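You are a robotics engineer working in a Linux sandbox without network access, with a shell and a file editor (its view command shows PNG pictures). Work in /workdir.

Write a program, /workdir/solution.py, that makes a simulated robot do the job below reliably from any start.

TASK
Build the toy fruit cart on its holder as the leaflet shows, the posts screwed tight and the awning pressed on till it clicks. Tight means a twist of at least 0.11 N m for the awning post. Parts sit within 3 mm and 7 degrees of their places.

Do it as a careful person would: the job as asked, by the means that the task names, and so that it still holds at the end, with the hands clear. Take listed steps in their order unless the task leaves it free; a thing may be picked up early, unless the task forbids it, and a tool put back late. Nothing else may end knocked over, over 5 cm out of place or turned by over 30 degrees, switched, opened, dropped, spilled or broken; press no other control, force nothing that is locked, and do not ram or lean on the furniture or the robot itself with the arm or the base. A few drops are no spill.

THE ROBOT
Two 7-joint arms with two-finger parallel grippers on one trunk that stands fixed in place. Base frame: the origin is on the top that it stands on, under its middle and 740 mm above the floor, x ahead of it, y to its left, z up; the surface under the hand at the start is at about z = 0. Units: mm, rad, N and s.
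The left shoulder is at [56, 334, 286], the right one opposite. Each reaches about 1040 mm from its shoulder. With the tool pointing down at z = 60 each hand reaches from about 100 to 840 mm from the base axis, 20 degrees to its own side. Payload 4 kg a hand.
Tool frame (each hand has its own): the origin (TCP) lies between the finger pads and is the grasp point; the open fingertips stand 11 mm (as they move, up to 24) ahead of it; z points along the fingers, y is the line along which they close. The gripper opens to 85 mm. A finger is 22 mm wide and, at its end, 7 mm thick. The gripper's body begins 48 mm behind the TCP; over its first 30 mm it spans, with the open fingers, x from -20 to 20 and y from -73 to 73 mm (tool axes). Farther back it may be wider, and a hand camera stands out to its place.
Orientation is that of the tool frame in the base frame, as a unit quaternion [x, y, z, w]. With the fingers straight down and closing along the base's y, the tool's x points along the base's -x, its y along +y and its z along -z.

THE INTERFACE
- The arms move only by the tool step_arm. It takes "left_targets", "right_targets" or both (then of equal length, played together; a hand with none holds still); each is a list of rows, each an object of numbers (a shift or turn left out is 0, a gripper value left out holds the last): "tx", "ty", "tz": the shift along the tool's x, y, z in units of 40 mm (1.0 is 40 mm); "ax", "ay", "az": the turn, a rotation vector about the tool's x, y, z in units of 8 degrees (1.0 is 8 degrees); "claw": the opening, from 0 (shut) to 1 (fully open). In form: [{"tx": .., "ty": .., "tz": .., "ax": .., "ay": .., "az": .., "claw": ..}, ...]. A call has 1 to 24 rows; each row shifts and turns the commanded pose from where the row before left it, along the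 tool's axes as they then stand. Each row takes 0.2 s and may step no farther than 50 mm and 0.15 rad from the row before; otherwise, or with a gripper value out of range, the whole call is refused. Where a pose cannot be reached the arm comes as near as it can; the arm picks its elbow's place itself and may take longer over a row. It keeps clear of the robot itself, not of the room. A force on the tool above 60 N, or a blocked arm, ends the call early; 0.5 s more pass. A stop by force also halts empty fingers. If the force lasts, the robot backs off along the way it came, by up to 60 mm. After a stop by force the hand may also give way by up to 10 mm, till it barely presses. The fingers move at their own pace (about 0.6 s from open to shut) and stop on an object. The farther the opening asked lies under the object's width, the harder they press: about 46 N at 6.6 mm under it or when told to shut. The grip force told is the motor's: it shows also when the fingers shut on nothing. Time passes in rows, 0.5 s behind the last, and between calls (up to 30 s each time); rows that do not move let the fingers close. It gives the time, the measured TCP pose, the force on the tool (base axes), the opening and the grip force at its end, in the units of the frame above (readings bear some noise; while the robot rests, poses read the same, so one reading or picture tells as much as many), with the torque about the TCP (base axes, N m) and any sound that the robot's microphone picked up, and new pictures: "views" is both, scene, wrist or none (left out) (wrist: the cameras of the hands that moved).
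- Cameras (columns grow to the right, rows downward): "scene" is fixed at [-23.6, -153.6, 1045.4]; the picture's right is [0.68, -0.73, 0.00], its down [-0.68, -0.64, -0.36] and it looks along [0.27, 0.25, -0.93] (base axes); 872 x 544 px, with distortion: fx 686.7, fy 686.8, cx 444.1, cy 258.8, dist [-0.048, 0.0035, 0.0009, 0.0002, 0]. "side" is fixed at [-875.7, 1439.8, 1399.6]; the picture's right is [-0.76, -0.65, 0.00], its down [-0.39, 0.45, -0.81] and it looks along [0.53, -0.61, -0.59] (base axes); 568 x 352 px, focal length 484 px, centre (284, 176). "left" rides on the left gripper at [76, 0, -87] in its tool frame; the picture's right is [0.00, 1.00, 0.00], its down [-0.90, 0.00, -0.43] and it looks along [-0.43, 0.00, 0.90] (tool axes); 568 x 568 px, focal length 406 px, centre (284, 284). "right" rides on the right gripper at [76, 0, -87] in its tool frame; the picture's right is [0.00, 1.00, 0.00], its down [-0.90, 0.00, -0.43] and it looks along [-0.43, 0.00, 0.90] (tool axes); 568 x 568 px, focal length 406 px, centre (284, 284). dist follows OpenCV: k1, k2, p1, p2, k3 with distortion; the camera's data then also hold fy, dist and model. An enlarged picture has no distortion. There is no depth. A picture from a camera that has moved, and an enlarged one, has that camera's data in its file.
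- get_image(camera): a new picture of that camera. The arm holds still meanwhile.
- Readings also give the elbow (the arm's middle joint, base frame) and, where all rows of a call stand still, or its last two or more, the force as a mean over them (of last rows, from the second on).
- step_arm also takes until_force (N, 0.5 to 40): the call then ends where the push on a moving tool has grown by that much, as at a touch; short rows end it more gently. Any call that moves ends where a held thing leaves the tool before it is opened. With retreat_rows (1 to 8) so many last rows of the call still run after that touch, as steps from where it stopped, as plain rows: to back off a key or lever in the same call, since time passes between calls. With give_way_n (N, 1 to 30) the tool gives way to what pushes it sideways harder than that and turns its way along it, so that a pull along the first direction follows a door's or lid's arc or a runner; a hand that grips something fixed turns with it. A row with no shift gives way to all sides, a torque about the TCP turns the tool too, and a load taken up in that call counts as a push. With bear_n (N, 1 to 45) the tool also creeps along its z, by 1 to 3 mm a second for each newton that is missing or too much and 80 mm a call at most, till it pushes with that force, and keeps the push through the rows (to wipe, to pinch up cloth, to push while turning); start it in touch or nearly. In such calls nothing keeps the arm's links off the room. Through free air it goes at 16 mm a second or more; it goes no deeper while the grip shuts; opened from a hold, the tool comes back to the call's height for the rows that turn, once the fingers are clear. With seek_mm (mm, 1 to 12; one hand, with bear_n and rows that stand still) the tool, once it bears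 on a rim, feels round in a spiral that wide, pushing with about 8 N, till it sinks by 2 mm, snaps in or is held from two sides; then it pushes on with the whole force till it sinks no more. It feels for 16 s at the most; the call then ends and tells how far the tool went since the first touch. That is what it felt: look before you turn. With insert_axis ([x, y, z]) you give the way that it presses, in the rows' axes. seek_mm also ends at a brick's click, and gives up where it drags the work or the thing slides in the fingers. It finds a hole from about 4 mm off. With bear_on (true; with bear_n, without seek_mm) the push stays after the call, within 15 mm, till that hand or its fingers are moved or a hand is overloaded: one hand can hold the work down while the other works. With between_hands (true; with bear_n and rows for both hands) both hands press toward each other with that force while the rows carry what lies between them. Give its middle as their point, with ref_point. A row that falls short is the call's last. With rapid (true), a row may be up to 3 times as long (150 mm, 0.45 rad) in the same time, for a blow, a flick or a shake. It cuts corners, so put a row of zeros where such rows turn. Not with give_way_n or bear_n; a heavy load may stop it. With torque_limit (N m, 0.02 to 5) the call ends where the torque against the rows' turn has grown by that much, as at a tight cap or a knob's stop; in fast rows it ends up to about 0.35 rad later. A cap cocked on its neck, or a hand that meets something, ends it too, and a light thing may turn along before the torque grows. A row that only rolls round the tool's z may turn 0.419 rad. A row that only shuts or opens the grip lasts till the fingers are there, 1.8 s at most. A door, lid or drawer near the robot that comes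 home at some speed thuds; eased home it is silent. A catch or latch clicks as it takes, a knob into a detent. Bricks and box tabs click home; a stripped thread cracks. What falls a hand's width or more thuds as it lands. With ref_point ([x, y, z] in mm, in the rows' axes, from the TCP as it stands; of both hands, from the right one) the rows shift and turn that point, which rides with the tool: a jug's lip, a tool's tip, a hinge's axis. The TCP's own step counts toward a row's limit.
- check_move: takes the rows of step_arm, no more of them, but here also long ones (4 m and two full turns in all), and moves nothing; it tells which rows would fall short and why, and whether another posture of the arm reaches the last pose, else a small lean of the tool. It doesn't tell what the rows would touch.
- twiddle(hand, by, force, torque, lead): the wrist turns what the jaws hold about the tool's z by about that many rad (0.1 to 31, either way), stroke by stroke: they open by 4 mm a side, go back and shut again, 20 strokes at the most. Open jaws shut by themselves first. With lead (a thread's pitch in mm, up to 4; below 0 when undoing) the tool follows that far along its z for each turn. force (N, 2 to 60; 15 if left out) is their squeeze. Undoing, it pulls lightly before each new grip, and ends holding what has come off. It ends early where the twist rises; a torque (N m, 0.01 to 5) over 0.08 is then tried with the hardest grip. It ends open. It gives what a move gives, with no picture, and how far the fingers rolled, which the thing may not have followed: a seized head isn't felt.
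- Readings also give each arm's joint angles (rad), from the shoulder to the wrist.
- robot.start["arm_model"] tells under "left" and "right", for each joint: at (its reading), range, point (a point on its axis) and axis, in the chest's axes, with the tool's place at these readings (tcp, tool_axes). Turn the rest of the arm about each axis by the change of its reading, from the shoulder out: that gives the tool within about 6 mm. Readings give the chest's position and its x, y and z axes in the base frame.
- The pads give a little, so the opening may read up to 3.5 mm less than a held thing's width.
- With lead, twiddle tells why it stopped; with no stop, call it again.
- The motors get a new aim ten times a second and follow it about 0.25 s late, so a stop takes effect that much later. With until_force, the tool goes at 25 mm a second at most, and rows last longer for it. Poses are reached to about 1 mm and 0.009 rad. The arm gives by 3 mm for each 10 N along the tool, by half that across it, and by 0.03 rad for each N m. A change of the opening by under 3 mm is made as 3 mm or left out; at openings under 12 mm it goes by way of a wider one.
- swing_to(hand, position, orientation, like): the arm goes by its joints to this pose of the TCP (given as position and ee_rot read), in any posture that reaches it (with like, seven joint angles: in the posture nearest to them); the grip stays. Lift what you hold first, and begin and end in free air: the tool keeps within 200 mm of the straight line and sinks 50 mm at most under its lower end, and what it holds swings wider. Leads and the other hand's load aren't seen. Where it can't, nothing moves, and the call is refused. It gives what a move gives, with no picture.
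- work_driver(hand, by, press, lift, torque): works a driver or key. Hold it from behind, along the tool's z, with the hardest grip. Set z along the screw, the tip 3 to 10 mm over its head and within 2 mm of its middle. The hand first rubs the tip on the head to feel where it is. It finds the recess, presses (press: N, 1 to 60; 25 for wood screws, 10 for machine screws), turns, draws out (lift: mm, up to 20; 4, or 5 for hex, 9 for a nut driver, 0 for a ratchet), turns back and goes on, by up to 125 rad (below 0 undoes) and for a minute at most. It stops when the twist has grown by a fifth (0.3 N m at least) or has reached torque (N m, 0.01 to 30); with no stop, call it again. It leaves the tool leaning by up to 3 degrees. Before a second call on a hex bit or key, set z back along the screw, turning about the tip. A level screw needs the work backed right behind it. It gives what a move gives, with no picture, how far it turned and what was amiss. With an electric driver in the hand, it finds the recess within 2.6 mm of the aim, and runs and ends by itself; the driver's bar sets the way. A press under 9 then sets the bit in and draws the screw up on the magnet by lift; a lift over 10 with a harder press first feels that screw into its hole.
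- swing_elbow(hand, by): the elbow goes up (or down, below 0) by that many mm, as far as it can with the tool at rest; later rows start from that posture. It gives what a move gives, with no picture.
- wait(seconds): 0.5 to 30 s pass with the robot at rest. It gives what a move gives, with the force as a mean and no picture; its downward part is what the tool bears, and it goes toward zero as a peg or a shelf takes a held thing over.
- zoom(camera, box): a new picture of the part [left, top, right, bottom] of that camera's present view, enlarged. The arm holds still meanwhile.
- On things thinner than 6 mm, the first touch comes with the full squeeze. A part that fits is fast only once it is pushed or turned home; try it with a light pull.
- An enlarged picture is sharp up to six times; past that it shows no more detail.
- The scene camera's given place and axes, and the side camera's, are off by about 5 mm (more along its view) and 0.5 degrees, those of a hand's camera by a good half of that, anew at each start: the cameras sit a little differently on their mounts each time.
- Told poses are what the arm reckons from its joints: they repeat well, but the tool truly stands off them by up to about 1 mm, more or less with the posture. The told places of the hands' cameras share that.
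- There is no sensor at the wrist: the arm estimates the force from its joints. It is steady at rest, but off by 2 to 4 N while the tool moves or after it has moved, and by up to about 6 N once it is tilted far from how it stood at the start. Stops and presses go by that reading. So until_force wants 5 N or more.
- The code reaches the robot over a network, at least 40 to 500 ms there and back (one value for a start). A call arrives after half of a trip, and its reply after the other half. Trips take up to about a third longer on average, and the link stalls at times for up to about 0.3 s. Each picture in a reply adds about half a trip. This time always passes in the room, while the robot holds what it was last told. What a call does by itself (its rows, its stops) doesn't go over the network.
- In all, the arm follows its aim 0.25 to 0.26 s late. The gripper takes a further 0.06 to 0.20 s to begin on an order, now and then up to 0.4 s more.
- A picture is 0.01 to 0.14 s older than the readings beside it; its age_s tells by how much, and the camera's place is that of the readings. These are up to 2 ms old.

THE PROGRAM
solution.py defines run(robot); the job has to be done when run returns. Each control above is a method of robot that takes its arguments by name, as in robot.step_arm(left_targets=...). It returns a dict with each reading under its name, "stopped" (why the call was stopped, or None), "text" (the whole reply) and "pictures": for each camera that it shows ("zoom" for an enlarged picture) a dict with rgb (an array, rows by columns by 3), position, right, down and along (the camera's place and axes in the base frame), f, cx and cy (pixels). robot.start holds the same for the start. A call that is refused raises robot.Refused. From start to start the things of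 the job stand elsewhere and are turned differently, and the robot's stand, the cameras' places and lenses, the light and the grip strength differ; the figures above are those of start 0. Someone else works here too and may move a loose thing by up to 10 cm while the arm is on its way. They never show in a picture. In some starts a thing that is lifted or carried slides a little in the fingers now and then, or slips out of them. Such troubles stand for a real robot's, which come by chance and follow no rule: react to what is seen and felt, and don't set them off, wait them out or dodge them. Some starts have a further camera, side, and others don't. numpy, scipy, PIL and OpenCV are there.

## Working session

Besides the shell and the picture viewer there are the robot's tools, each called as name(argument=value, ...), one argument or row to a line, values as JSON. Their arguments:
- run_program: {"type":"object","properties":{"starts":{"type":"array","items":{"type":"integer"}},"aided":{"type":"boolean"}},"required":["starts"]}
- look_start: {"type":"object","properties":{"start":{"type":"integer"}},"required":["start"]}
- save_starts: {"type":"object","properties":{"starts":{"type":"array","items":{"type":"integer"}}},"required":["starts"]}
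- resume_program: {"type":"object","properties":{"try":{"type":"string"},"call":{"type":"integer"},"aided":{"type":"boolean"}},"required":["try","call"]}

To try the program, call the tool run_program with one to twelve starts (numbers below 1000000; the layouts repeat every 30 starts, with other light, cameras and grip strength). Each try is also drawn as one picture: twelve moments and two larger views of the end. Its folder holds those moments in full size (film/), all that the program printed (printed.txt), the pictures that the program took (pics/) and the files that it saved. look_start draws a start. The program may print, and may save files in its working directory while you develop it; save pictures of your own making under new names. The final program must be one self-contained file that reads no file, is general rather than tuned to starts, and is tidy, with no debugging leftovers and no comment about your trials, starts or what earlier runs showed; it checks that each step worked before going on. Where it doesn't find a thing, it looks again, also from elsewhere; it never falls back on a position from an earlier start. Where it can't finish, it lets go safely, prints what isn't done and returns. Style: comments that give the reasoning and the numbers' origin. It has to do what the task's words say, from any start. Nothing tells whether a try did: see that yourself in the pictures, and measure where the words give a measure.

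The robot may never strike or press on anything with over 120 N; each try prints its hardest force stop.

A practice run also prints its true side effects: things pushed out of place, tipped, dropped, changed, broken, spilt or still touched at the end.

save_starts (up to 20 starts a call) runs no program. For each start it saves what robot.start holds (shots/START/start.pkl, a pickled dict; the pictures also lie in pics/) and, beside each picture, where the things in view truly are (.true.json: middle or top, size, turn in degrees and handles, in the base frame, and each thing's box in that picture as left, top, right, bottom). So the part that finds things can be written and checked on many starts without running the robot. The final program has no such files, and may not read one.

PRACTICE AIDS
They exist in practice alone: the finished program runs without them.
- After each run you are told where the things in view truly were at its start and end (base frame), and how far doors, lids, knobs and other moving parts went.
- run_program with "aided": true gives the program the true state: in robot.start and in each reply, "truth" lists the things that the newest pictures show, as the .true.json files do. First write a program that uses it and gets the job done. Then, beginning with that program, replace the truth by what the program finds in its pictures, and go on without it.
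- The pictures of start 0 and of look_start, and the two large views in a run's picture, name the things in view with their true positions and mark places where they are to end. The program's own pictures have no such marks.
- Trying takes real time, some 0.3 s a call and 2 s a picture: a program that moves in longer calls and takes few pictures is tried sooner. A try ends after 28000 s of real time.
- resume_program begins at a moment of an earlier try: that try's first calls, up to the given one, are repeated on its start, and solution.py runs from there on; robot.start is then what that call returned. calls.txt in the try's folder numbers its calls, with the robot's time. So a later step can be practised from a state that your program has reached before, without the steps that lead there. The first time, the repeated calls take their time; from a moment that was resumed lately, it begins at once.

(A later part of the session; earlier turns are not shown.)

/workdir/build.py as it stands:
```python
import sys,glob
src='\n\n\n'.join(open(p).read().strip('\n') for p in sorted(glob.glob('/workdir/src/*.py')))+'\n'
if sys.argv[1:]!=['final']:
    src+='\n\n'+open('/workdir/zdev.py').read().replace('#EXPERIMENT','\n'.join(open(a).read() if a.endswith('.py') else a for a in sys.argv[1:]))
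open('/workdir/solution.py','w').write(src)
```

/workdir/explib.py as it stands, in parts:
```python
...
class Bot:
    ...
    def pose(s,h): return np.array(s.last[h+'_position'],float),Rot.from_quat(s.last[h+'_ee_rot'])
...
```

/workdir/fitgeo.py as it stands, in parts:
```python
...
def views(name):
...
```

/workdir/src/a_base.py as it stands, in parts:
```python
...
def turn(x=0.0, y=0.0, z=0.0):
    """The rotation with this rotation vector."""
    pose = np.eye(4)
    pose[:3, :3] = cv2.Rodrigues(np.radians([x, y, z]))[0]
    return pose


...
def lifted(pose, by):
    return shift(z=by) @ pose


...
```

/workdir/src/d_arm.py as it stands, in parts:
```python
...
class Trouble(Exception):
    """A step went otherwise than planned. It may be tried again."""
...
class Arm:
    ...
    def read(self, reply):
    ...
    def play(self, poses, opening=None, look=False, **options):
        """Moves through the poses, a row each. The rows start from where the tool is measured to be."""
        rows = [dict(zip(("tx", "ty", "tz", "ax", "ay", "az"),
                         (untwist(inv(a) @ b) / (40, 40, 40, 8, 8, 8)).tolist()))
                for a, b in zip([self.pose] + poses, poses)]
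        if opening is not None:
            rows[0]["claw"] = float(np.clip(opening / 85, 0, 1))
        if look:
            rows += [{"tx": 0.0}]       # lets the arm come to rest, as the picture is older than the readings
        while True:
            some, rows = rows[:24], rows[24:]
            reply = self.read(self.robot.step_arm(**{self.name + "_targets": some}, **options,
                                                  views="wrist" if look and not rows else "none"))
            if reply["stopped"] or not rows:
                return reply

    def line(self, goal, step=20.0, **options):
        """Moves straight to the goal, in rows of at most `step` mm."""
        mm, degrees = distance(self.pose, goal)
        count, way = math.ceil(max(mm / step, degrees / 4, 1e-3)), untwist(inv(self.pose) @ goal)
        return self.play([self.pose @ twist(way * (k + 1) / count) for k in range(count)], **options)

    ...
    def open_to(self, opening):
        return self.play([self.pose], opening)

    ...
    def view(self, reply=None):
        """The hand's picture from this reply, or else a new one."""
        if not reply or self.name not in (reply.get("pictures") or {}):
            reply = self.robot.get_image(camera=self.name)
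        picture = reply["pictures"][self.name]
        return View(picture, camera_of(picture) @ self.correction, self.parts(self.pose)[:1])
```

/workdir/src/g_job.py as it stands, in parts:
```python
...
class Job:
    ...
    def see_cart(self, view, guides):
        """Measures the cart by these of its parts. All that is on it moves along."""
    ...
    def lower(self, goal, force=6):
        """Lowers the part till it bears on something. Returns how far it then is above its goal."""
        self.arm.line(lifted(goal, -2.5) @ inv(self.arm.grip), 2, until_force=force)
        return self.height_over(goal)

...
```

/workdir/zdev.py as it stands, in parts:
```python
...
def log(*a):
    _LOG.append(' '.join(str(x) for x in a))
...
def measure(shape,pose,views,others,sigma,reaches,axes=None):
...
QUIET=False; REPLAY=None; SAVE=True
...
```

```bash
cd /workdir && sed -n '19,400p' runs/013_start9/log.txt | sed 's/ M\[[^]]*\]//; s/step_arm //; s/{.views.: .wrist.}/V/; s/stopped in row/row/' | cut -c1-170
```

```text
#18 swing_to left n0  t=75 [319.9 189.8 379.8 y89.8 t0.1] w85.3 F[-2.2  2.5  0.4]   cpu10
== calibrate
#19 left n15 V t=78 [346.5 18.3 189.9 y89.9 t0.1] w85.3 F[0.  1.4 0.7]  
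#20 left n15 V t=82 [356.9 27.9 190.6 y-179.9 t0.1] w85.3 F[-0.5  1.   0.4]  
#21 left n16 V t=86 [346.2 37.7 189.8 y-89.8 t0.3] w85.3 F[-0.3  1.4  0.9]  
   fit_twins holder [345.8 30.2 -0.0 y90.3 t0.1] d[ 0.    0.01 -0.01 -0.07  0.02  0.  ] share 0.82 score 0.25 fit0
   fit_twins holder [345.8 30.2 -0.2 y-89.7 t0.2] d[ 0.02  0.   -0.18 -0.06  0.04  0.  ] share 0.85 score 0.27 fit1
== fit chassis
== take chassis[325.5 305.2 0.0 y98.0 t0.0] left lean-8 w58 o72
#22 left n24  t=92 [325.2 302.7 189.9 y97.9 t8.1] w72.3 F[-1.   1.4  1.7]  
#23 left n6 V t=94 [326.0 303.1 84.5 y98.1 t8.2] w72.3 F[-0.1  0.5  1.5]  
   fit_twins chassis [327.4 303.4 1.3 y98.0 t0.1] d[ 1.8  -1.87  1.29  0.12 -0.09 -0.02] share 0.88 score 0.35 fit2
   fit_twins chassis [327.4 303.1 1.8 y-82.0 t0.2] d[ 0.   -0.26  0.46 -0.11 -0.1  -0.  ] share 0.76 score 0.33 fit3
#24 left n1  t=95 [327.8 299.9 69.2 y98.1 t8.2] w72.3 F[-1.6  2.2  1.5]  
#25 left n1  t=96 [327.5 300.8 65.7 y98.0 t8.0] w72.3 F[0.1 0.  0.6]  
#26 left n10 {'until_force': 10} t=98 [328.1 301.0 29.6 y98.1 t8.1] w72.3 F[-0.5  2.3  0.5]  
#27 left n1  t=100 [327.9 300.9 29.7 y98.1 t8.1] w58.0 F[0.2 1.6 1.7]  
#28 left n6  t=102 [326.9 301.1 59.3 y98.1 t8.1] w58.0 F[-0.4  2.7  1.5]  
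== aim chassis left lean-8 w58 o72
#29 left n24  t=108 [298.2 64.6 127.2 y-111.8 t6.4] w58.0 F[-0.6  0.6 -1. ]  
#30 left n8 V t=110 [280.2 32.1 78.2 y-90.0 t8.0] w58.0 F[ 1.  -0.7  0.7]  
   see_load chassis [280.6 30.6 50.8 y-89.8 t0.2] d[ 0.77  0.38 -1.12  0.05  0.16 -0.26] share 0.88 score 0.36 fit4
   see_cart guide [346.8 30.8 15.4 y-89.8 t0.5] d[ 0.95  0.55  0.6  -0.37 -0.1  -0.14] share 0.92 score 0.31 fit5
#31 left n6  t=112 [346.5 33.3 77.7 y-90.2 t9.0] w58.0 F[-1.7  0.5  0.5]  
#32 left n4 V t=114 [345.7 32.3 59.9 y-89.6 t8.4] w58.0 F[-0.5  2.2  0.5]  
   see_load chassis [346.1 30.5 32.6 y-89.5 t0.3] d[-0.11  0.11 -0.1   0.03 -0.01  0.11] share 0.80 score 0.33 fit6
#33 left n1  t=114 [347.4 33.1 56.3 y-89.7 t8.8] w58.0 F[-1.   1.4  1.5]  
#34 left n1  t=115 [346.2 32.3 54.9 y-90.2 t8.9] w58.0 F[ 0.3  0.8 -1.1]  
== insert chassis 
#35 left n8 {'until_force': 6} t=116 [346.2 32.3 54.5 y-90.2 t8.8] w58.0 F[-0.4  1.2 -0.8] row 3 (left hand): TOUCH 
#36 left n8 {'until_force': 9} t=119 [346.1 33.3 45.6 y-90.0 t8.5] w58.0 F[-0.3  2.   1.3] row 8 (left hand): TOUCH 
#37 left n1  t=120 [346.0 32.9 45.6 y-90.0 t8.4] w61.9 F[ 0.6  1.2 -0.5]  
#38 left n2  t=121 [345.9 32.5 53.8 y-90.0 t8.4] w61.9 F[0.9 1.5 0.6]  
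#39 left n6 V t=123 [345.9 33.0 114.9 y-90.1 t8.4] w61.9 F[-0.9  1.1  0.6]  
   fit chassis [346.2 31.1 18.4 y-89.9 t0.1] d[-0.5   0.07  2.98  0.62  0.14 -0.06] share 0.83 score 0.34 fit7
PRINT chassis [-0.3 -0.6  3.  -0.1  0.6 -0.1] 0.83
== fit wheels
== take wheels[198.4 117.8 24.5 y33.4 t0.0] right lean0 w12 o26
#40 left n24  t=128 [336.9 129.0 378.9 y161.9 t3.6] w61.9 F[-0.7  1.4  0.7]  
#41 left n11  t=131 [319.8 189.6 379.5 y90.2 t0.2] w61.9 F[ 0.1 -0.2  0.6]  
#42 swing_to left n0  t=135 [489.0 238.8 790.7 y168.3 t59.9] w61.9 F[ 0.5  0.6 -0.8]  
#43 swing_to right n0  t=139 [320.0 -189.8 379.9 y-90.2 t0.1] w85.3 F[-0.2 -0.8  0.9]  
== calibrate
#44 right n17 V t=143 [345.5 40.6 190.1 y-89.7 t0.3] w85.3 F[-0.6 -1.5  0.5]  
#45 right n15 V t=147 [356.9 31.0 190.4 y179.9 t0.3] w85.3 F[0.1 0.2 1. ]  
#46 right n14 V t=150 [347.0 20.5 190.5 y89.8 t0.3] w85.3 F[ 0.  -0.1  1.8]  
#47 right n12 V t=153 [198.9 117.6 97.5 y123.5 t0.1] w26.5 F[ 0.8 -0.3  0.7]  
   fit_twins wheels [199.4 120.4 28.7 y32.9 t0.1] d[ 1.05  2.59  4.22 -0.04 -0.1  -0.5 ] share 0.78 score 0.41 fit8
#48 right n1  t=154 [199.8 120.2 84.9 y123.0 t0.5] w26.5 F[ 0.6 -0.5  1.9]  
#49 right n10 {'until_force': 10} t=157 [199.2 120.5 46.5 y122.6 t0.1] w26.5 F[-0.6 -0.9  1.2]  
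#50 right n1  t=158 [199.3 120.6 46.5 y122.6 t0.1] w12.0 F[-0.6 -0.8  1.1]  
#51 right n5  t=160 [199.3 121.1 76.6 y122.6 t0.1] w12.0 F[-1.5 -0.1 -0.2]  
== aim wheels right lean0 w12 o26
#52 right n15 V t=164 [345.6 80.8 106.1 y179.9 t0.4] w12.0 F[-0.2  0.2  0.9]  
   see_load wheels [346.9 81.7 87.8 y89.9 t0.1] d[ 1.11 -0.82  0.5   0.48 -0.02  0.29] share 0.61 score 0.37 fit9
   see_cart guide [346.1 31.4 17.4 y-90.2 t0.5] d[-0.77  0.57  2.03  0.14 -0.31 -0.44] share 0.88 score 0.28 fit10
#53 right n2  t=165 [345.6 81.2 84.3 y179.9 t0.7] w12.0 F[ 1.1 -0.2  0.5]  
#54 right n4 V t=166 [344.6 80.1 66.5 y179.9 t0.7] w12.0 F[-0.2 -0.5  1.1]  
   see_load wheels [345.8 81.2 48.5 y89.7 t0.3] d[-0.16 -0.28 -0.29  0.17  0.18  0.14] share 0.65 score 0.39 fit11
#55 right n1  t=167 [345.2 80.5 63.2 y179.9 t1.3] w12.0 F[1.1 0.4 1.1]  
== insert wheels 
#56 right n9 {'until_force': 6} t=170 [345.5 81.8 50.0 y179.8 t0.8] w12.0 F[-0.1  1.2  3.7] row 9 (right hand): TOUCH 
#57 right n1  t=171 [345.2 80.2 49.0 y179.8 t0.8] w16.1 F[-0.4 -0.3  0.5]  
#58 right n2  t=172 [345.3 80.5 57.3 y179.8 t0.7] w16.1 F[ 0.3 -0.7  0.5]  
#59 right n5 V t=174 [345.2 80.2 110.8 y179.8 t0.8] w16.1 F[ 0.2 -0.6  1.1]  
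   fit wheels [346.7 82.0 34.9 y91.3 t0.8] d[ 0.48  0.47  3.95  0.02 -0.37  1.54] share 0.69 score 0.34 fit12
PRINT wheels [ 0.4 -0.5  3.9 -0.4 -0.4  1.5] 0.69
== fit wheels
== take wheels[65.9 124.2 24.5 y104.1 t0.0] right lean0 w12 o26
#60 right n17 V t=178 [66.2 124.4 97.6 y-166.2 t0.3] w26.0 F[ 0.7 -1.9  1.6]  
   fit_twins wheels [65.7 126.2 28.6 y103.3 t0.2] d[-0.18  2.    4.11  0.04 -0.24 -0.73] share 0.79 score 0.41 fit13
#61 right n1  t=179 [65.3 125.6 85.6 y-166.1 t0.1] w26.0 F[ 1.5 -0.9  0.5]  
#62 right n10 {'until_force': 10} t=182 [65.2 126.6 46.4 y-166.6 t0.3] w26.0 F[0.4 0.  2. ]  
#63 right n1  t=183 [65.2 126.5 46.4 y-167.1 t0.3] w12.5 F[0.  0.6 2.7]  
#64 right n6  t=185 [65.5 127.0 76.7 y-167.1 t0.3] w12.0 F[-0.1 -1.3  0.5]  
== aim wheels right lean0 w12 o26
#65 right n14 V t=188 [345.5 -17.9 110.0 y179.3 t0.4] w12.0 F[-0.8 -0.8  0.7]  
   see_load wheels [346.0 -16.6 91.9 y89.4 t0.5] d[-0.03 -1.17  0.33  0.72  0.11  0.38] share 0.60 score 0.36 fit14
   see_cart guide [346.2 31.6 17.7 y-89.1 t0.2] d[0.19 0.09 0.29 0.21 0.23 1.12] share 0.84 score 0.28 fit15
#66 right n3  t=190 [346.7 -19.3 84.5 y-179.1 t0.5] w12.0 F[ 0.6 -1.3  1. ]  
#67 right n4 V t=191 [346.3 -19.3 67.9 y-179.1 t0.8] w12.0 F[0.3 0.2 1.6]  
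   see_load wheels [346.9 -18.0 49.8 y90.7 t0.1] d[ 0.34 -0.12 -0.03  0.08  0.11  0.35] share 0.60 score 0.37 fit16
#68 right n1  t=192 [347.0 -20.1 63.1 y-179.1 t0.8] w12.0 F[ 0.6 -0.3  1.6]  
#69 right n1  t=193 [345.6 -19.4 63.5 y-178.6 t1.1] w12.0 F[ 1.  -0.7  0. ]  
#70 right n1  t=194 [347.0 -19.8 62.4 y-179.1 t0.8] w12.0 F[ 0.5 -1.2  0.6]  
#71 right n1  t=194 [345.5 -19.1 62.6 y-179.1 t0.8] w12.0 F[ 0.9 -1.   0.5]  
== insert wheels 
#72 right n8 {'until_force': 6} t=197 [347.1 -20.2 51.8 y-178.6 t0.5] w12.0 F[ 1.4 -0.6  1.6] row 8 (right hand): TOUCH 
#73 right n1  t=198 [346.0 -20.4 51.8 y-178.6 t0.5] w16.9 F[-0.1 -0.2  1. ]  
#74 right n2  t=200 [346.7 -20.3 60.2 y-178.6 t0.4] w16.9 F[ 0.7 -1.2  1.1]  
#75 right n5 V t=201 [346.2 -20.7 113.6 y-178.6 t0.5] w16.9 F[ 0.7 -1.3  1.4]  
   fit wheels [346.7 -19.1 35.0 y90.8 t0.7] d[-0.23 -0.75  3.29 -0.   -0.57 -0.08] share 0.70 score 0.34 fit17
PRINT wheels [-0.8  0.2  3.3 -0.6 -0.2 -0.1] 0.7
== fit handle
== take handle[185.2 299.9 0.0 y171.7 t0.0] right lean0 w11 o25
#76 right n20 V t=206 [220.1 295.4 63.7 y171.9 t0.5] w24.7 F[0.1 0.3 1.6]  
   fit_twins handle [186.6 303.5 0.3 y170.8 t0.1] d[ 1.27  3.22  0.19  0.01  0.15 -0.82] share 0.97 score 0.46 fit18
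#77 right n1  t=207 [221.1 298.5 48.7 y170.9 t0.3] w24.7 F[-0.5 -1.2  1.2]  
#78 right n6 {'until_force': 10} t=209 [221.2 297.3 27.1 y170.6 t0.2] w24.7 F[ 0.3 -0.5  1.3]  
#79 right n1  t=210 [221.0 297.4 26.9 y170.6 t0.2] w10.9 F[ 0.3 -0.4  1.4]  
#80 right n5  t=212 [221.0 297.4 57.4 y170.6 t0.2] w10.9 F[ 0.1 -0.3  0.6]  
== aim handle right lean0 w11 o25
#81 right n19 V t=216 [309.8 146.0 109.1 y-89.4 t0.3] w10.9 F[-0.3 -0.6  1.5]  
   see_load handle [309.7 111.6 82.7 y-89.4 t0.8] d[ 0.86 -0.29  0.22 -0.11 -0.66  0.26] share 0.78 score 0.35 fit19
   see_cart guide [344.9 31.0 18.0 y-89.7 t0.2] d[-1.26 -0.66  0.27  0.32  0.31 -0.53] share 0.85 score 0.34 fit20
#82 right n3  t=218 [345.0 145.7 110.6 y-89.8 t0.6] w10.9 F[ 0.2 -0.5  1. ]  
#83 right n4 V t=219 [343.8 144.8 94.1 y-89.4 t1.2] w10.9 F[ 2.  -0.4  1.4]  
   see_load handle [343.6 111.6 66.9 y-89.6 t0.9] d[ 0.44  0.04 -0.3  -0.16  0.36  0.21] share 0.78 score 0.36 fit21
#84 right n1  t=220 [344.4 144.4 88.8 y-89.4 t0.4] w10.9 F[ 0.9 -0.3  2.3]  
== insert handle 
#85 right n22 {'until_force': 6} t=225 [345.0 145.0 47.9 y-89.4 t0.3] w10.9 F[ 0.5 -0.1  2.6]  
#86 right n1  t=227 [345.0 144.7 47.7 y-89.4 t0.8] w14.8 F[ 0.1 -0.3  1.7]  
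#87 right n2  t=228 [345.1 144.7 55.8 y-89.4 t0.8] w14.8 F[ 0.7 -0.7  0.8]  
#88 right n4 V t=229 [345.0 144.4 92.6 y-89.4 t0.8] w14.8 F[ 0.  -0.2  0.5]  
   fit handle [344.9 111.0 23.9 y-89.9 t4.0] d[ 0.6   0.45 -0.7  -4.12 -0.04 -0.24] share 0.68 score 0.40 fit22
PRINT handle [ 0.   0.5  1.7  0.  -4.1 -0.3] 0.68
== fit deck
== take deck[458.9 20.5 0.0 y86.7 t0.0] right lean0 w58 o72
#89 right n24  t=235 [443.1 42.6 146.1 y115.8 t0.1] w72.0 F[ 0.  -0.8  0.2]  
#90 right n10 V t=237 [458.4 20.3 54.2 y86.4 t0.2] w72.0 F[ 0.8 -1.   1.7]  
   fit_twins deck [455.7 19.9 1.0 y86.2 t0.2] d[-3.18 -0.68  0.98  0.18 -0.07 -0.45] share 0.97 score 0.37 fit23
#91 right n1  t=238 [455.5 19.1 38.3 y86.4 t0.1] w72.0 F[-0.5  0.   0.4]  
#92 right n1  t=239 [455.9 20.2 35.9 y86.4 t0.4] w72.0 F[-0.3 -0.4  1.1]  
#93 right n4 {'until_force': 10} t=241 [455.9 19.8 20.9 y85.9 t0.2] w72.0 F[-0.4 -0.7  1.5]  
#94 right n1  t=242 [455.7 19.8 21.3 y85.9 t0.2] w58.0 F[-1.1 -0.9  2.2]  
#95 right n5  t=244 [456.1 19.7 51.6 y85.9 t0.2] w58.0 F[-0.6 -1.1  0.1]  
== aim deck right lean0 w58 o72
#96 right n24  t=250 [301.5 33.9 103.5 y-119.3 t0.3] w58.0 F[ 0.  -1.2  1.1]  
#97 right n6 V t=251 [274.6 30.5 104.0 y-90.1 t0.4] w58.0 F[-0.4 -1.3  1.4]  
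   see_load deck [274.0 32.9 83.5 y-89.8 t0.2] d[ 2.36 -0.54  0.17 -0.11  0.05  0.08] share 0.86 score 0.26 fit24
   see_cart guide [345.4 30.9 17.8 y-89.9 t0.7] d[ 0.25 -0.03 -0.22 -0.14 -0.9  -0.21] share 0.66 score 0.25 fit25
#98 right n6  t=254 [346.0 29.0 102.6 y-90.0 t0.4] w58.0 F[-0.1 -0.3  1. ]  
#99 right n4 V t=255 [344.7 28.3 87.7 y-90.2 t0.5] w58.0 F[0.4 0.3 0.4]  
   see_load deck [344.4 30.7 67.8 y-89.7 t0.9] d[ 0.05  0.01 -0.54 -0.28 -0.1  -0.19] share 0.83 score 0.28 fit26
#100 right n1  t=256 [345.2 28.5 81.9 y-90.2 t0.5] w58.0 F[ 0.7 -0.6  1.6]  
== insert deck 
#101 right n14 {'until_force': 6} t=260 [346.0 29.3 58.6 y-90.0 t0.4] w58.0 F[-0.1 -1.3  1.6] row 14 (right hand): TOUCH 
#102 right n1  t=261 [346.0 29.5 58.7 y-90.3 t0.5] w62.4 F[-0.6  0.1  1. ]  
#103 right n2  t=262 [345.4 28.9 66.2 y-90.4 t0.5] w62.4 F[0.5 0.1 1.5]  
#104 right n4 V t=263 [345.5 29.2 104.0 y-90.4 t0.5] w62.4 F[-1.   0.1  1.3]  
   fit deck [346.0 31.1 38.1 y-90.2 t0.5] d[ 0.88  0.18  0.33 -0.13  0.18 -0.32] share 0.51 score 0.25 fit27
PRINT deck [-0.2  0.9  0.3 -0.2 -0.1 -0.3] 0.51
== fit post
== take post[340.6 -303.8 -0.0 y1.3 t0.0] right lean0 w16 o30
#105 right n17 V t=268 [341.9 -303.5 159.4 y-178.7 t0.3] w30.4 F[-0.7 -1.2  1.5]  
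   fit_twins post [341.3 -301.3 0.1 y-17.5 t0.1] d[  0.64   2.58   0.11  -0.08  -0.04 -18.79] share 1.00 score 0.40 fit28
#106 right n1  t=268 [340.7 -301.2 141.7 y-178.7 t0.5] w30.4 F[ 0.3 -1.6  1.1]  
#107 right n12 {'until_force': 10} t=272 [342.2 -301.3 96.0 y-178.6 t0.5] w30.4 F[0.8 1.3 1.4]  
#108 right n1  t=272 [342.2 -301.4 96.3 y-178.7 t0.3] w16.1 F[0.  0.2 0.3]  
#109 right n5  t=274 [341.5 -301.4 126.7 y-178.7 t0.3] w16.1 F[-0.4 -0.2  1.3]  
== aim post right lean0 w16 o30
#110 right n24  t=280 [307.6 111.7 178.8 y-89.7 t0.8] w15.6 F[-0.2  1.2  1.4]  
#111 right n1 V t=280 [307.7 111.7 178.6 y-89.7 t0.7] w15.6 F[-0.2  1.   1.4]  
   see_load post [309.1 111.9 82.6 y90.3 t1.0] d[ 0.93  0.1  -0.14 -0.22 -0.08  0.05] share 0.75 score 0.33 fit29
   see_cart guide [346.6 31.3 17.8 y-90.1 t1.0] d[ 1.09  0.42 -0.03 -0.25 -0.23 -0.25] share 0.68 score 0.26 fit30
#112 right n4  t=282 [345.6 111.8 178.7 y-90.2 t0.5] w15.6 F[-0.5 -0.9  1.6]  
#113 right n4 V t=284 [344.7 111.6 162.1 y-90.2 t1.0] w15.6 F[1.  0.3 2.6]  
   see_load post [346.5 110.3 65.7 y89.8 t1.3] d[-0.59 -0.13  0.33  0.11 -0.11  0.02] share 0.89 score 0.34 fit31
#114 right n1  t=285 [345.4 112.9 158.7 y-90.2 t0.3] w15.6 F[-0.1 -0.3  1.8]  
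#115 right n1  t=285 [345.3 112.6 157.4 y-90.2 t0.8] w15.6 F[ 0.9 -0.8  1.2]  
== screw post 
#116 right n11 {'until_force': 6} t=288 [345.5 112.7 142.8 y-90.2 t0.8] w15.6 F[-0.4 -0.1  1.3] row 11 (right hand): TOUCH 
!! TROUBLE screw
Trouble('screw')
```

View /workdir/runs/013_start9/film.png

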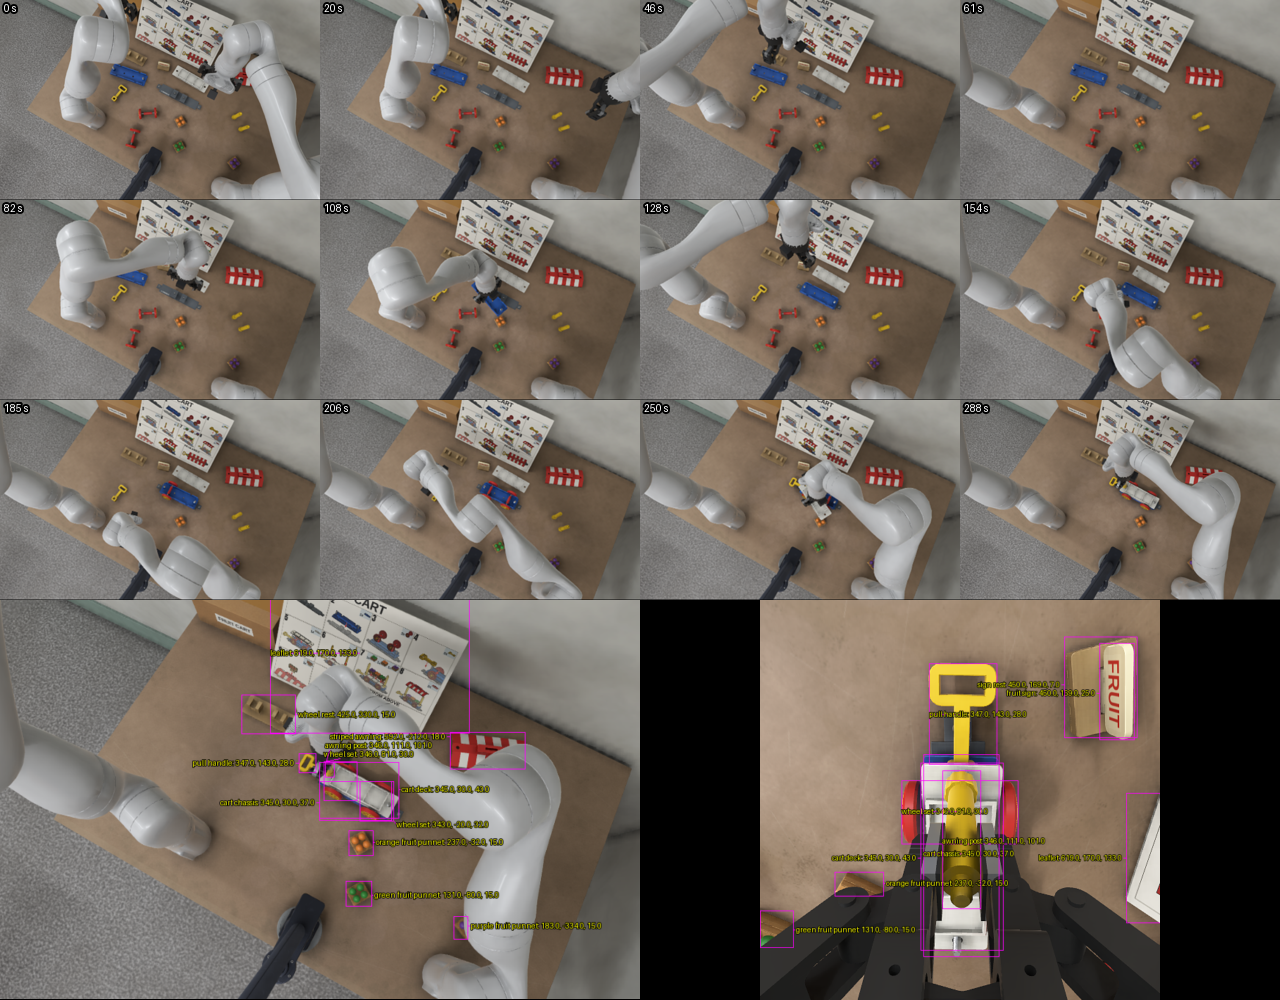

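```bash
cd /workdir && cat > x1.py <<'EOF'
REPLAY=('013_start9',116)
def _screw(self,step,goal):
    arm=self.arm; thing=arm.held
    self.lower(goal)
    arm.line(lifted(arm.pose,1.0))
    arm.held=None
    def see():
        v=arm.view(); f=measure(thing.shape,thing.pose,[v],[],(2,2,3,1,1,1),(4,2,1)); thing.pose=f.pose
        self.see_cart(v,('chassis','deck'))
    see()
    for k in range(5):
        r=arm.read(self.robot.twiddle(hand=arm.name,by=6.28,force=15,lead=2.0,torque=0.15))
        see()
    raise Trouble('done')
Job.screw=_screw
EOF
python3 build.py x1.py; cat > lg.sh <<'EOF'
#!/bin/bash
# lg.sh run from-call [to-call]
awk -v a="$2" -v b="${3:-99999}" '/^#/{n=substr($1,2)+0} n>=a && n<=b' runs/$1/log.txt | sed 's/step_arm //; s/{.views.: .wrist.}/V/; s/stopped in row/row/; s/until_force/uf/; s/ (left hand)//; s/ (right hand)//' | if [ -z "$M" ]; then sed 's/ M\[[^]]*\]//'; else cat; fi | cut -c1-${W:-170}
EOF
chmod +x lg.sh
```

```text
(no output)
```

resume_program(
  try="013_start9",
  call=116,
)

```text
start 9: the program ran to its end; ended at 436 s after 12 calls; force stops 0; side effects: none; picture: runs/014_start9/film.png
truly, at the start (base frame, mm): cart chassis middle [327.0, 304.0, 21.0], turned 98.0 degrees; wheel set middle [198.0, 121.0, 25.0], turned 33.0 degrees; wheel set middle [64.0, 124.0, 25.0], turned 104.0 degrees; pull handle middle [219.0, 297.0, 8.0], turned 171.0 degrees; cart deck middle [455.0, 19.0, 5.0], turned -94.0 degrees; purple fruit punnet middle [183.0, -334.0, 15.0], turned -116.0 degrees; orange fruit punnet middle [237.0, -32.0, 15.0], turned -33.0 degrees; green fruit punnet middle [131.0, -80.0, 15.0], turned 56.0 degrees; fruit sign middle [450.0, 169.0, 25.0], turned -76.0 degrees; awning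 post middle [378.0, -251.0, 55.0], turned -106.0 degrees; awning post middle [341.0, -302.0, 55.0], turned -51.0 degrees; striped awning middle [592.0, -212.0, 18.0], turned 111.0 degrees; wheel rest middle [425.0, 330.0, 15.0], turned -90.0 degrees; leaflet middle [619.0, 170.0, 133.0], turned -90.0 degrees; taped carton middle [650.0, 520.0, 55.0], turned -88.0 degrees; sign rest middle [450.0, 169.0, 7.0], turned -76.0 degrees
truly, at the end (base frame, mm): cart chassis middle [345.0, 30.0, 37.0], turned -89.0 degrees; wheel set middle [344.0, 80.0, 30.0], turned 91.0 degrees; wheel set middle [345.0, -20.0, 30.0], turned 91.0 degrees; pull handle middle [343.0, 143.0, 28.0], turned -88.0 degrees; cart deck middle [346.0, 31.0, 42.0], turned 91.0 degrees; purple fruit punnet middle [183.0, -334.0, 15.0], turned -116.0 degrees; orange fruit punnet middle [237.0, -32.0, 15.0], turned -33.0 degrees; green fruit punnet middle [131.0, -80.0, 15.0], turned 56.0 degrees; fruit sign middle [450.0, 169.0, 25.0], turned -76.0 degrees; awning post middle [378.0, -251.0, 55.0], turned -106.0 degrees; awning post middle [344.0, 110.0, 97.0], turned 39.0 degrees; striped awning middle [592.0, -212.0, 18.0], turned 111.0 degrees; sign rest middle [450.0, 169.0, 7.0], turned -76.0 degrees; wheel rest middle [425.0, 330.0, 15.0], turned -90.0 degrees; leaflet middle [619.0, 170.0, 133.0], turned -90.0 degrees
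chassis [-0.3 -0.6  3.  -0.1  0.6 -0.1] 0.83
wheels [ 0.4 -0.5  3.9 -0.4 -0.4  1.5] 0.69
wheels [-0.8  0.2  3.3 -0.6 -0.2 -0.1] 0.7
handle [ 0.   0.5  1.7  0.  -4.1 -0.3] 0.68
deck [-0.2  0.9  0.3 -0.2 -0.1 -0.3] 0.51
EXC Trouble('done')
```

```bash
cd /workdir && M=1 W=600 ./lg.sh 014_start9 117
```

```text
#117 right n1  t=308 [344.7 111.8 143.4 y-90.2 t0.8] w15.6 F[-0.6  1.1  0.4] M[ 0.06 -0.01  0.05]  
#118 get_image right n0 {'camera': 'right'}
   see post [346.1 110.7 46.7 y89.6 t1.0] d[ 0.12 -0.4  -0.36 -0.16  0.08 -0.22] share 0.86 score 0.34 fit32
   see_cart guide [345.5 30.8 18.0 y-91.0 t0.9] d[-1.02 -0.46  0.29 -0.05  0.08 -0.92] share 0.74 score 0.28 fit33
#119 twiddle right n0 {'by': 6.28, 'force': 15, 'lead': 2.0, 'torque': 0.15} t=330 [344.6 110.7 143.6 y90.1 t1.1] w24.4 F[ 0.1 -0.9  1.1] M[ 0.2   0.05 -0.06]  fingers rolled: 6.283 | strokes: 3
#120 get_image right n0 {'camera': 'right'}
   see post [346.3 111.5 46.8 y89.7 t0.5] d[1.2  0.25 0.1  0.61 1.04 0.14] share 0.53 score 0.23 fit34
   see_cart guide [346.1 30.8 18.3 y-90.8 t0.7] d[0.58 0.03 0.28 0.08 0.16 0.26] share 0.70 score 0.24 fit35
#121 twiddle right n0 {'by': 6.28, 'force': 15, 'lead': 2.0, 'torque': 0.15} t=361 [343.8 110.0 143.7 y90.3 t1.5] w24.4 F[0.1 0.2 1. ] M[0.03 0.11 0.01]  fingers rolled: 6.283 | strokes: 3
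#122 get_image right n0 {'camera': 'right'}
   see post [346.0 111.5 45.5 y89.8 t0.5] d[-0.35 -0.02 -1.28 -0.01 -0.02  0.03] share 0.53 score 0.24 fit36
   see_cart guide [346.1 30.9 18.2 y-90.4 t0.6] d[ 0.1  -0.01 -0.07  0.06  0.1   0.4 ] share 0.71 score 0.25 fit37
#123 twiddle right n0 {'by': 6.28, 'force': 15, 'lead': 2.0, 'torque': 0.15} t=392 [343.2 110.3 144.0 y90.3 t1.6] w24.4 F[-0.3 -0.2 -0.2] M[-0.01  0.03  0.08]  fingers rolled: 6.283 | strokes: 3
#124 get_image right n0 {'camera': 'right'}
   see post [344.9 111.5 44.0 y89.8 t0.4] d[-1.06  0.07 -1.45 -0.06 -0.02  0.03] share 0.49 score 0.22 fit38
   see_cart guide [345.7 31.2 18.3 y-89.6 t0.5] d[-0.46  0.41  0.04 -0.04  0.09  0.81] share 0.82 score 0.25 fit39
#125 twiddle right n0 {'by': 6.28, 'force': 15, 'lead': 2.0, 'torque': 0.15} t=424 [344.0 112.0 144.6 y90.2 t1.7] w24.4 F[-0.2  0.1  1.4] M[ 0.02 -0.01 -0.07]  fingers rolled: 6.283 | strokes: 3
#126 get_image right n0 {'camera': 'right'}
   see post [346.4 115.1 42.9 y89.9 t2.2] d[ 1.2   1.81 -1.14  1.82 -0.26  0.09] share 0.58 score 0.19 fit40
   see_cart guide [345.6 31.8 18.3 y-90.1 t0.4] d[-0.06  0.51  0.02  0.04  0.11 -0.55] share 0.72 score 0.25 fit41
#127 twiddle right n0 {'by': 6.28, 'force': 15, 'lead': 2.0, 'torque': 0.15} t=436 [345.2 112.1 144.2 y76.5 t1.4] w24.4 F[ 0.4 -0.4  1.1] M[0.02 0.08 0.06] the twist at the wrist rose to the torque asked for fingers rolled: 0.209 | strokes: 2
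#128 get_image right n0 {'camera': 'right'}
   see post [345.6 115.3 42.9 y89.9 t2.7] d[-1.02 -0.15 -0.03  0.41 -0.23 -0.01] share 0.56 score 0.20 fit42
   see_cart guide [345.8 31.5 18.0 y-89.1 t0.4] d[ 0.29 -0.28 -0.32  0.03  0.03  1.05] share 0.79 score 0.28 fit43
!! TROUBLE done
Trouble('done')
```

```bash
cd /workdir && cat > x1.py <<'EOF'
REPLAY=('013_start9',116); QUIET=True
def _screw(self,step,goal):
    arm=self.arm; thing=arm.held
    self.lower(goal)
    arm.held=None
    def see():
        r=self.robot.get_image(camera=arm.name)
        log('    ',[(t['name'][:11],t['centre'],t['yaw'],t['tilt']) for t in r.get('truth',[]) if t['name'] in('cart chassis','awning post')])
    see()
    r=arm.read(self.robot.twiddle(hand=arm.name,by=31,force=15,lead=1.5,torque=0.12)); see()
    for tq in (0.12,0.15,0.2,0.25,0.3,0.4,0.5,0.7,1.0):
        r=arm.read(self.robot.twiddle(hand=arm.name,by=3,force=15,lead=1.5,torque=tq))
        see()
    raise Trouble('done')
Job.screw=_screw
EOF
python3 build.py x1.py
```

```text
(no output)
```

resume_program(
  try="013_start9",
  call=116,
  aided=true,
)

```text
start 9: the program ran to its end; ended at 589 s after 21 calls; force stops 0; side effects: none; picture: runs/015_start9/film.png
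truly, at the start (base frame, mm): cart chassis middle [327.0, 304.0, 21.0], turned 98.0 degrees; wheel set middle [198.0, 121.0, 25.0], turned 33.0 degrees; wheel set middle [64.0, 124.0, 25.0], turned 104.0 degrees; pull handle middle [219.0, 297.0, 8.0], turned 171.0 degrees; cart deck middle [455.0, 19.0, 5.0], turned -94.0 degrees; purple fruit punnet middle [183.0, -334.0, 15.0], turned -116.0 degrees; orange fruit punnet middle [237.0, -32.0, 15.0], turned -33.0 degrees; green fruit punnet middle [131.0, -80.0, 15.0], turned 56.0 degrees; fruit sign middle [450.0, 169.0, 25.0], turned -76.0 degrees; awning post middle [378.0, -251.0, 55.0], turned -106.0 degrees; awning post middle [341.0, -302.0, 55.0], turned -51.0 degrees; striped awning middle [592.0, -212.0, 18.0], turned 111.0 degrees; wheel rest middle [425.0, 330.0, 15.0], turned -90.0 degrees; leaflet middle [619.0, 170.0, 133.0], turned -90.0 degrees; taped carton middle [650.0, 520.0, 55.0], turned -88.0 degrees; sign rest middle [450.0, 169.0, 7.0], turned -76.0 degrees
truly, at the end (base frame, mm): cart chassis middle [345.0, 30.0, 37.0], turned -91.0 degrees; wheel set middle [345.0, 80.0, 30.0], turned 89.0 degrees; wheel set middle [343.0, -19.0, 30.0], turned 89.0 degrees; pull handle middle [346.0, 143.0, 28.0], turned -89.0 degrees; cart deck middle [345.0, 30.0, 42.0], turned 89.0 degrees; purple fruit punnet middle [183.0, -334.0, 15.0], turned -116.0 degrees; orange fruit punnet middle [237.0, -32.0, 15.0], turned -33.0 degrees; green fruit punnet middle [131.0, -80.0, 15.0], turned 56.0 degrees; fruit sign middle [450.0, 169.0, 25.0], turned -76.0 degrees; awning post middle [378.0, -251.0, 55.0], turned -106.0 degrees; awning post middle [347.0, 110.0, 97.0], turned 32.0 degrees; striped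 awning middle [592.0, -212.0, 18.0], turned 111.0 degrees; sign rest middle [450.0, 169.0, 7.0], turned -76.0 degrees; wheel rest middle [425.0, 330.0, 15.0], turned -90.0 degrees; leaflet middle [619.0, 170.0, 133.0], turned -90.0 degrees
EXC Trouble('done')
```

```bash
cd /workdir && M=1 W=600 ./lg.sh 015_start9 117 | grep -v get_image
```

```text
     [('cart chassi', [345.0, 30.0, 37.0], -91.0, 1), ('awning post', [378.0, -251.0, 55.0], -106.0, 0), ('awning post', [346.0, 111.0, 101.0], 47.0, 1)]
#118 twiddle right n0 {'by': 31, 'force': 15, 'lead': 1.5, 'torque': 0.12} t=369 [343.1 110.2 142.7 y40.2 t1.0] w24.4 F[-1.2 -0.2 -0.7] M[-0.06 -0.14  0.01]  fingers rolled: 16.581 | strokes: 6
     [('cart chassi', [345.0, 30.0, 37.0], -90.0, 0), ('awning post', [378.0, -251.0, 55.0], -106.0, 0), ('awning post', [344.0, 110.0, 98.0], 179.0, 0)]
#120 twiddle right n0 {'by': 3, 'force': 15, 'lead': 1.5, 'torque': 0.12} t=393 [341.8 110.2 142.1 y48.1 t1.1] w24.4 F[-1.1  0.   0.7] M[ 0.04 -0.18  0.05]  fingers rolled: 3.002 | strokes: 3
     [('cart chassi', [345.0, 30.0, 37.0], -90.0, 0), ('awning post', [378.0, -251.0, 55.0], -106.0, 0), ('awning post', [344.0, 110.0, 98.0], 9.0, 0)]
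#122 twiddle right n0 {'by': 3, 'force': 15, 'lead': 1.5, 'torque': 0.15} t=417 [343.3 111.0 141.5 y56.0 t0.8] w24.4 F[0.  0.7 1.3] M[-0.03 -0.02  0.02]  fingers rolled: 3.002 | strokes: 3
     [('cart chassi', [345.0, 30.0, 37.0], -89.0, 0), ('awning post', [378.0, -251.0, 55.0], -106.0, 0), ('awning post', [344.0, 110.0, 97.0], -161.0, 0)]
#124 twiddle right n0 {'by': 3, 'force': 15, 'lead': 1.5, 'torque': 0.2} t=447 [343.7 109.5 141.4 y72.2 t0.8] w24.4 F[0.4 0.4 0.9] M[-0.08  0.13  0.06] the twist at the wrist rose to the torque asked for fingers rolled: 2.496 | strokes: 4
     [('cart chassi', [345.0, 30.0, 37.0], -89.0, 0), ('awning post', [378.0, -251.0, 55.0], -106.0, 0), ('awning post', [343.0, 110.0, 97.0], 44.0, 0)]
#126 twiddle right n0 {'by': 3, 'force': 15, 'lead': 1.5, 'torque': 0.25} t=465 [344.1 109.5 141.1 y58.7 t1.2] w24.4 F[ 0.1 -0.7  0.8] M[ 0.17  0.13 -0.06] the twist at the wrist rose to the torque asked for fingers rolled: 0.035 | strokes: 2
     [('cart chassi', [345.0, 30.0, 37.0], -89.0, 0), ('awning post', [378.0, -251.0, 55.0], -106.0, 0), ('awning post', [344.0, 110.0, 97.0], 38.0, 0)]
#128 twiddle right n0 {'by': 3, 'force': 15, 'lead': 1.5, 'torque': 0.3} t=484 [344.2 110.4 141.1 y164.4 t1.2] w24.4 F[ 0.6 -0.7  0.2] M[ 0.11  0.25 -0.05] the twist at the wrist rose to the torque asked for fingers rolled: 0.192 | strokes: 2
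     [('cart chassi', [345.0, 30.0, 37.0], -89.0, 0), ('awning post', [378.0, -251.0, 55.0], -106.0, 0), ('awning post', [344.0, 110.0, 97.0], 37.0, 0)]
#130 twiddle right n0 {'by': 3, 'force': 15, 'lead': 1.5, 'torque': 0.4} t=504 [345.6 111.2 142.2 y112.6 t1.3] w24.4 F[ 1.  -0.8  0.5] M[0.1  0.17 0.03]  fingers rolled: 3.002 | strokes: 3
     [('cart chassi', [345.0, 30.0, 37.0], -91.0, 0), ('awning post', [378.0, -251.0, 55.0], -106.0, 0), ('awning post', [346.0, 110.0, 97.0], 34.0, 0)]
#132 twiddle right n0 {'by': 3, 'force': 15, 'lead': 1.5, 'torque': 0.5} t=524 [346.5 114.1 142.8 y61.2 t1.2] w24.4 F[0.9 0.4 1.3] M[0.09 0.21 0.02]  fingers rolled: 3.002 | strokes: 2
     [('cart chassi', [345.0, 30.0, 37.0], -90.0, 0), ('awning post', [378.0, -251.0, 55.0], -106.0, 0), ('awning post', [345.0, 110.0, 97.0], 34.0, 0)]
#134 twiddle right n0 {'by': 3, 'force': 15, 'lead': 1.5, 'torque': 0.7} t=565 [347.0 113.0 144.3 y84.8 t0.4] w24.4 F[0.9 1.3 1.1] M[-0.12  0.1   0.06] it turns too hard, or the strokes slip, at about 0.40 N m fingers rolled: 2.443 | strokes: 5
     [('cart chassi', [345.0, 30.0, 37.0], -91.0, 0), ('awning post', [378.0, -251.0, 55.0], -106.0, 0), ('awning post', [346.0, 110.0, 97.0], 33.0, 0)]
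#136 twiddle right n0 {'by': 3, 'force': 15, 'lead': 1.5, 'torque': 1.0} t=589 [346.8 111.5 144.8 y93.1 t1.0] w24.4 F[0.9 0.2 1.5] M[ 0.    0.13 -0.05]  fingers rolled: 3.002 | strokes: 3
     [('cart chassi', [345.0, 30.0, 37.0], -91.0, 0), ('awning post', [378.0, -251.0, 55.0], -106.0, 0), ('awning post', [347.0, 110.0, 97.0], 32.0, 0)]
!! TROUBLE done
Trouble('done')
```

```bash
cd /workdir && cat > x1.py <<'EOF'
REPLAY=('013_start9',116); QUIET=True
def _screw(self,step,goal):
    arm=self.arm; thing=arm.held
    self.lower(goal)
    arm.held=None
    def see():
        r=self.robot.get_image(camera=arm.name)
        log('    ',[(t['name'][:11],t['centre'],t['yaw'],t['tilt']) for t in r.get('truth',[]) if t['name'] in('cart chassis','awning post') and t['centre'][1]>0])
    r=arm.read(self.robot.twiddle(hand=arm.name,by=12,force=15,lead=1.25,torque=0.12)); see()
    r=arm.read(self.robot.twiddle(hand=arm.name,by=12,force=15,lead=1.25,torque=0.12)); see()
    log(r.keys())
    arm.line(arm.pose@turn(z=-60))
    arm.open_to(0)
    for k in range(16):
        r=arm.play([arm.pose@turn(z=8*(j+1)/4) for j in range(4)],torque_limit=0.25); see()
        if r['stopped']: break
    for k in range(5):
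        r=arm.play([arm.pose@turn(z=2)]); see()
    raise Trouble('done')
Job.screw=_screw
EOF
python3 build.py x1.py
```

```text
(no output)
```

resume_program(
  try="013_start9",
  call=116,
  aided=true,
)

```text
start 9: the program ran to its end; ended at 440 s after 38 calls; force stops 0; side effects: cart post is still touched; picture: runs/016_start9/film.png
truly, at the start (base frame, mm): cart chassis middle [327.0, 304.0, 21.0], turned 98.0 degrees; wheel set middle [198.0, 121.0, 25.0], turned 33.0 degrees; wheel set middle [64.0, 124.0, 25.0], turned 104.0 degrees; pull handle middle [219.0, 297.0, 8.0], turned 171.0 degrees; cart deck middle [455.0, 19.0, 5.0], turned -94.0 degrees; purple fruit punnet middle [183.0, -334.0, 15.0], turned -116.0 degrees; orange fruit punnet middle [237.0, -32.0, 15.0], turned -33.0 degrees; green fruit punnet middle [131.0, -80.0, 15.0], turned 56.0 degrees; fruit sign middle [450.0, 169.0, 25.0], turned -76.0 degrees; awning post middle [378.0, -251.0, 55.0], turned -106.0 degrees; awning post middle [341.0, -302.0, 55.0], turned -51.0 degrees; striped awning middle [592.0, -212.0, 18.0], turned 111.0 degrees; wheel rest middle [425.0, 330.0, 15.0], turned -90.0 degrees; leaflet middle [619.0, 170.0, 133.0], turned -90.0 degrees; taped carton middle [650.0, 520.0, 55.0], turned -88.0 degrees; sign rest middle [450.0, 169.0, 7.0], turned -76.0 degrees
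truly, at the end (base frame, mm): cart chassis middle [344.0, 30.0, 37.0], turned -91.0 degrees; wheel set middle [345.0, 80.0, 31.0], turned 88.0 degrees; wheel set middle [343.0, -20.0, 31.0], turned 89.0 degrees; pull handle middle [347.0, 143.0, 29.0], turned -91.0 degrees; cart deck middle [345.0, 30.0, 43.0], turned 89.0 degrees; purple fruit punnet middle [183.0, -334.0, 15.0], turned -116.0 degrees; orange fruit punnet middle [237.0, -32.0, 15.0], turned -33.0 degrees; green fruit punnet middle [131.0, -80.0, 15.0], turned 56.0 degrees; fruit sign middle [450.0, 169.0, 25.0], turned -76.0 degrees; awning post middle [378.0, -251.0, 55.0], turned -106.0 degrees; awning post middle [344.0, 110.0, 98.0], turned 36.0 degrees; striped awning middle [592.0, -212.0, 18.0], turned 111.0 degrees; sign rest middle [450.0, 169.0, 7.0], turned -76.0 degrees; wheel rest middle [425.0, 330.0, 15.0], turned -90.0 degrees; leaflet middle [619.0, 170.0, 133.0], turned -90.0 degrees
EXC Trouble('done')
```

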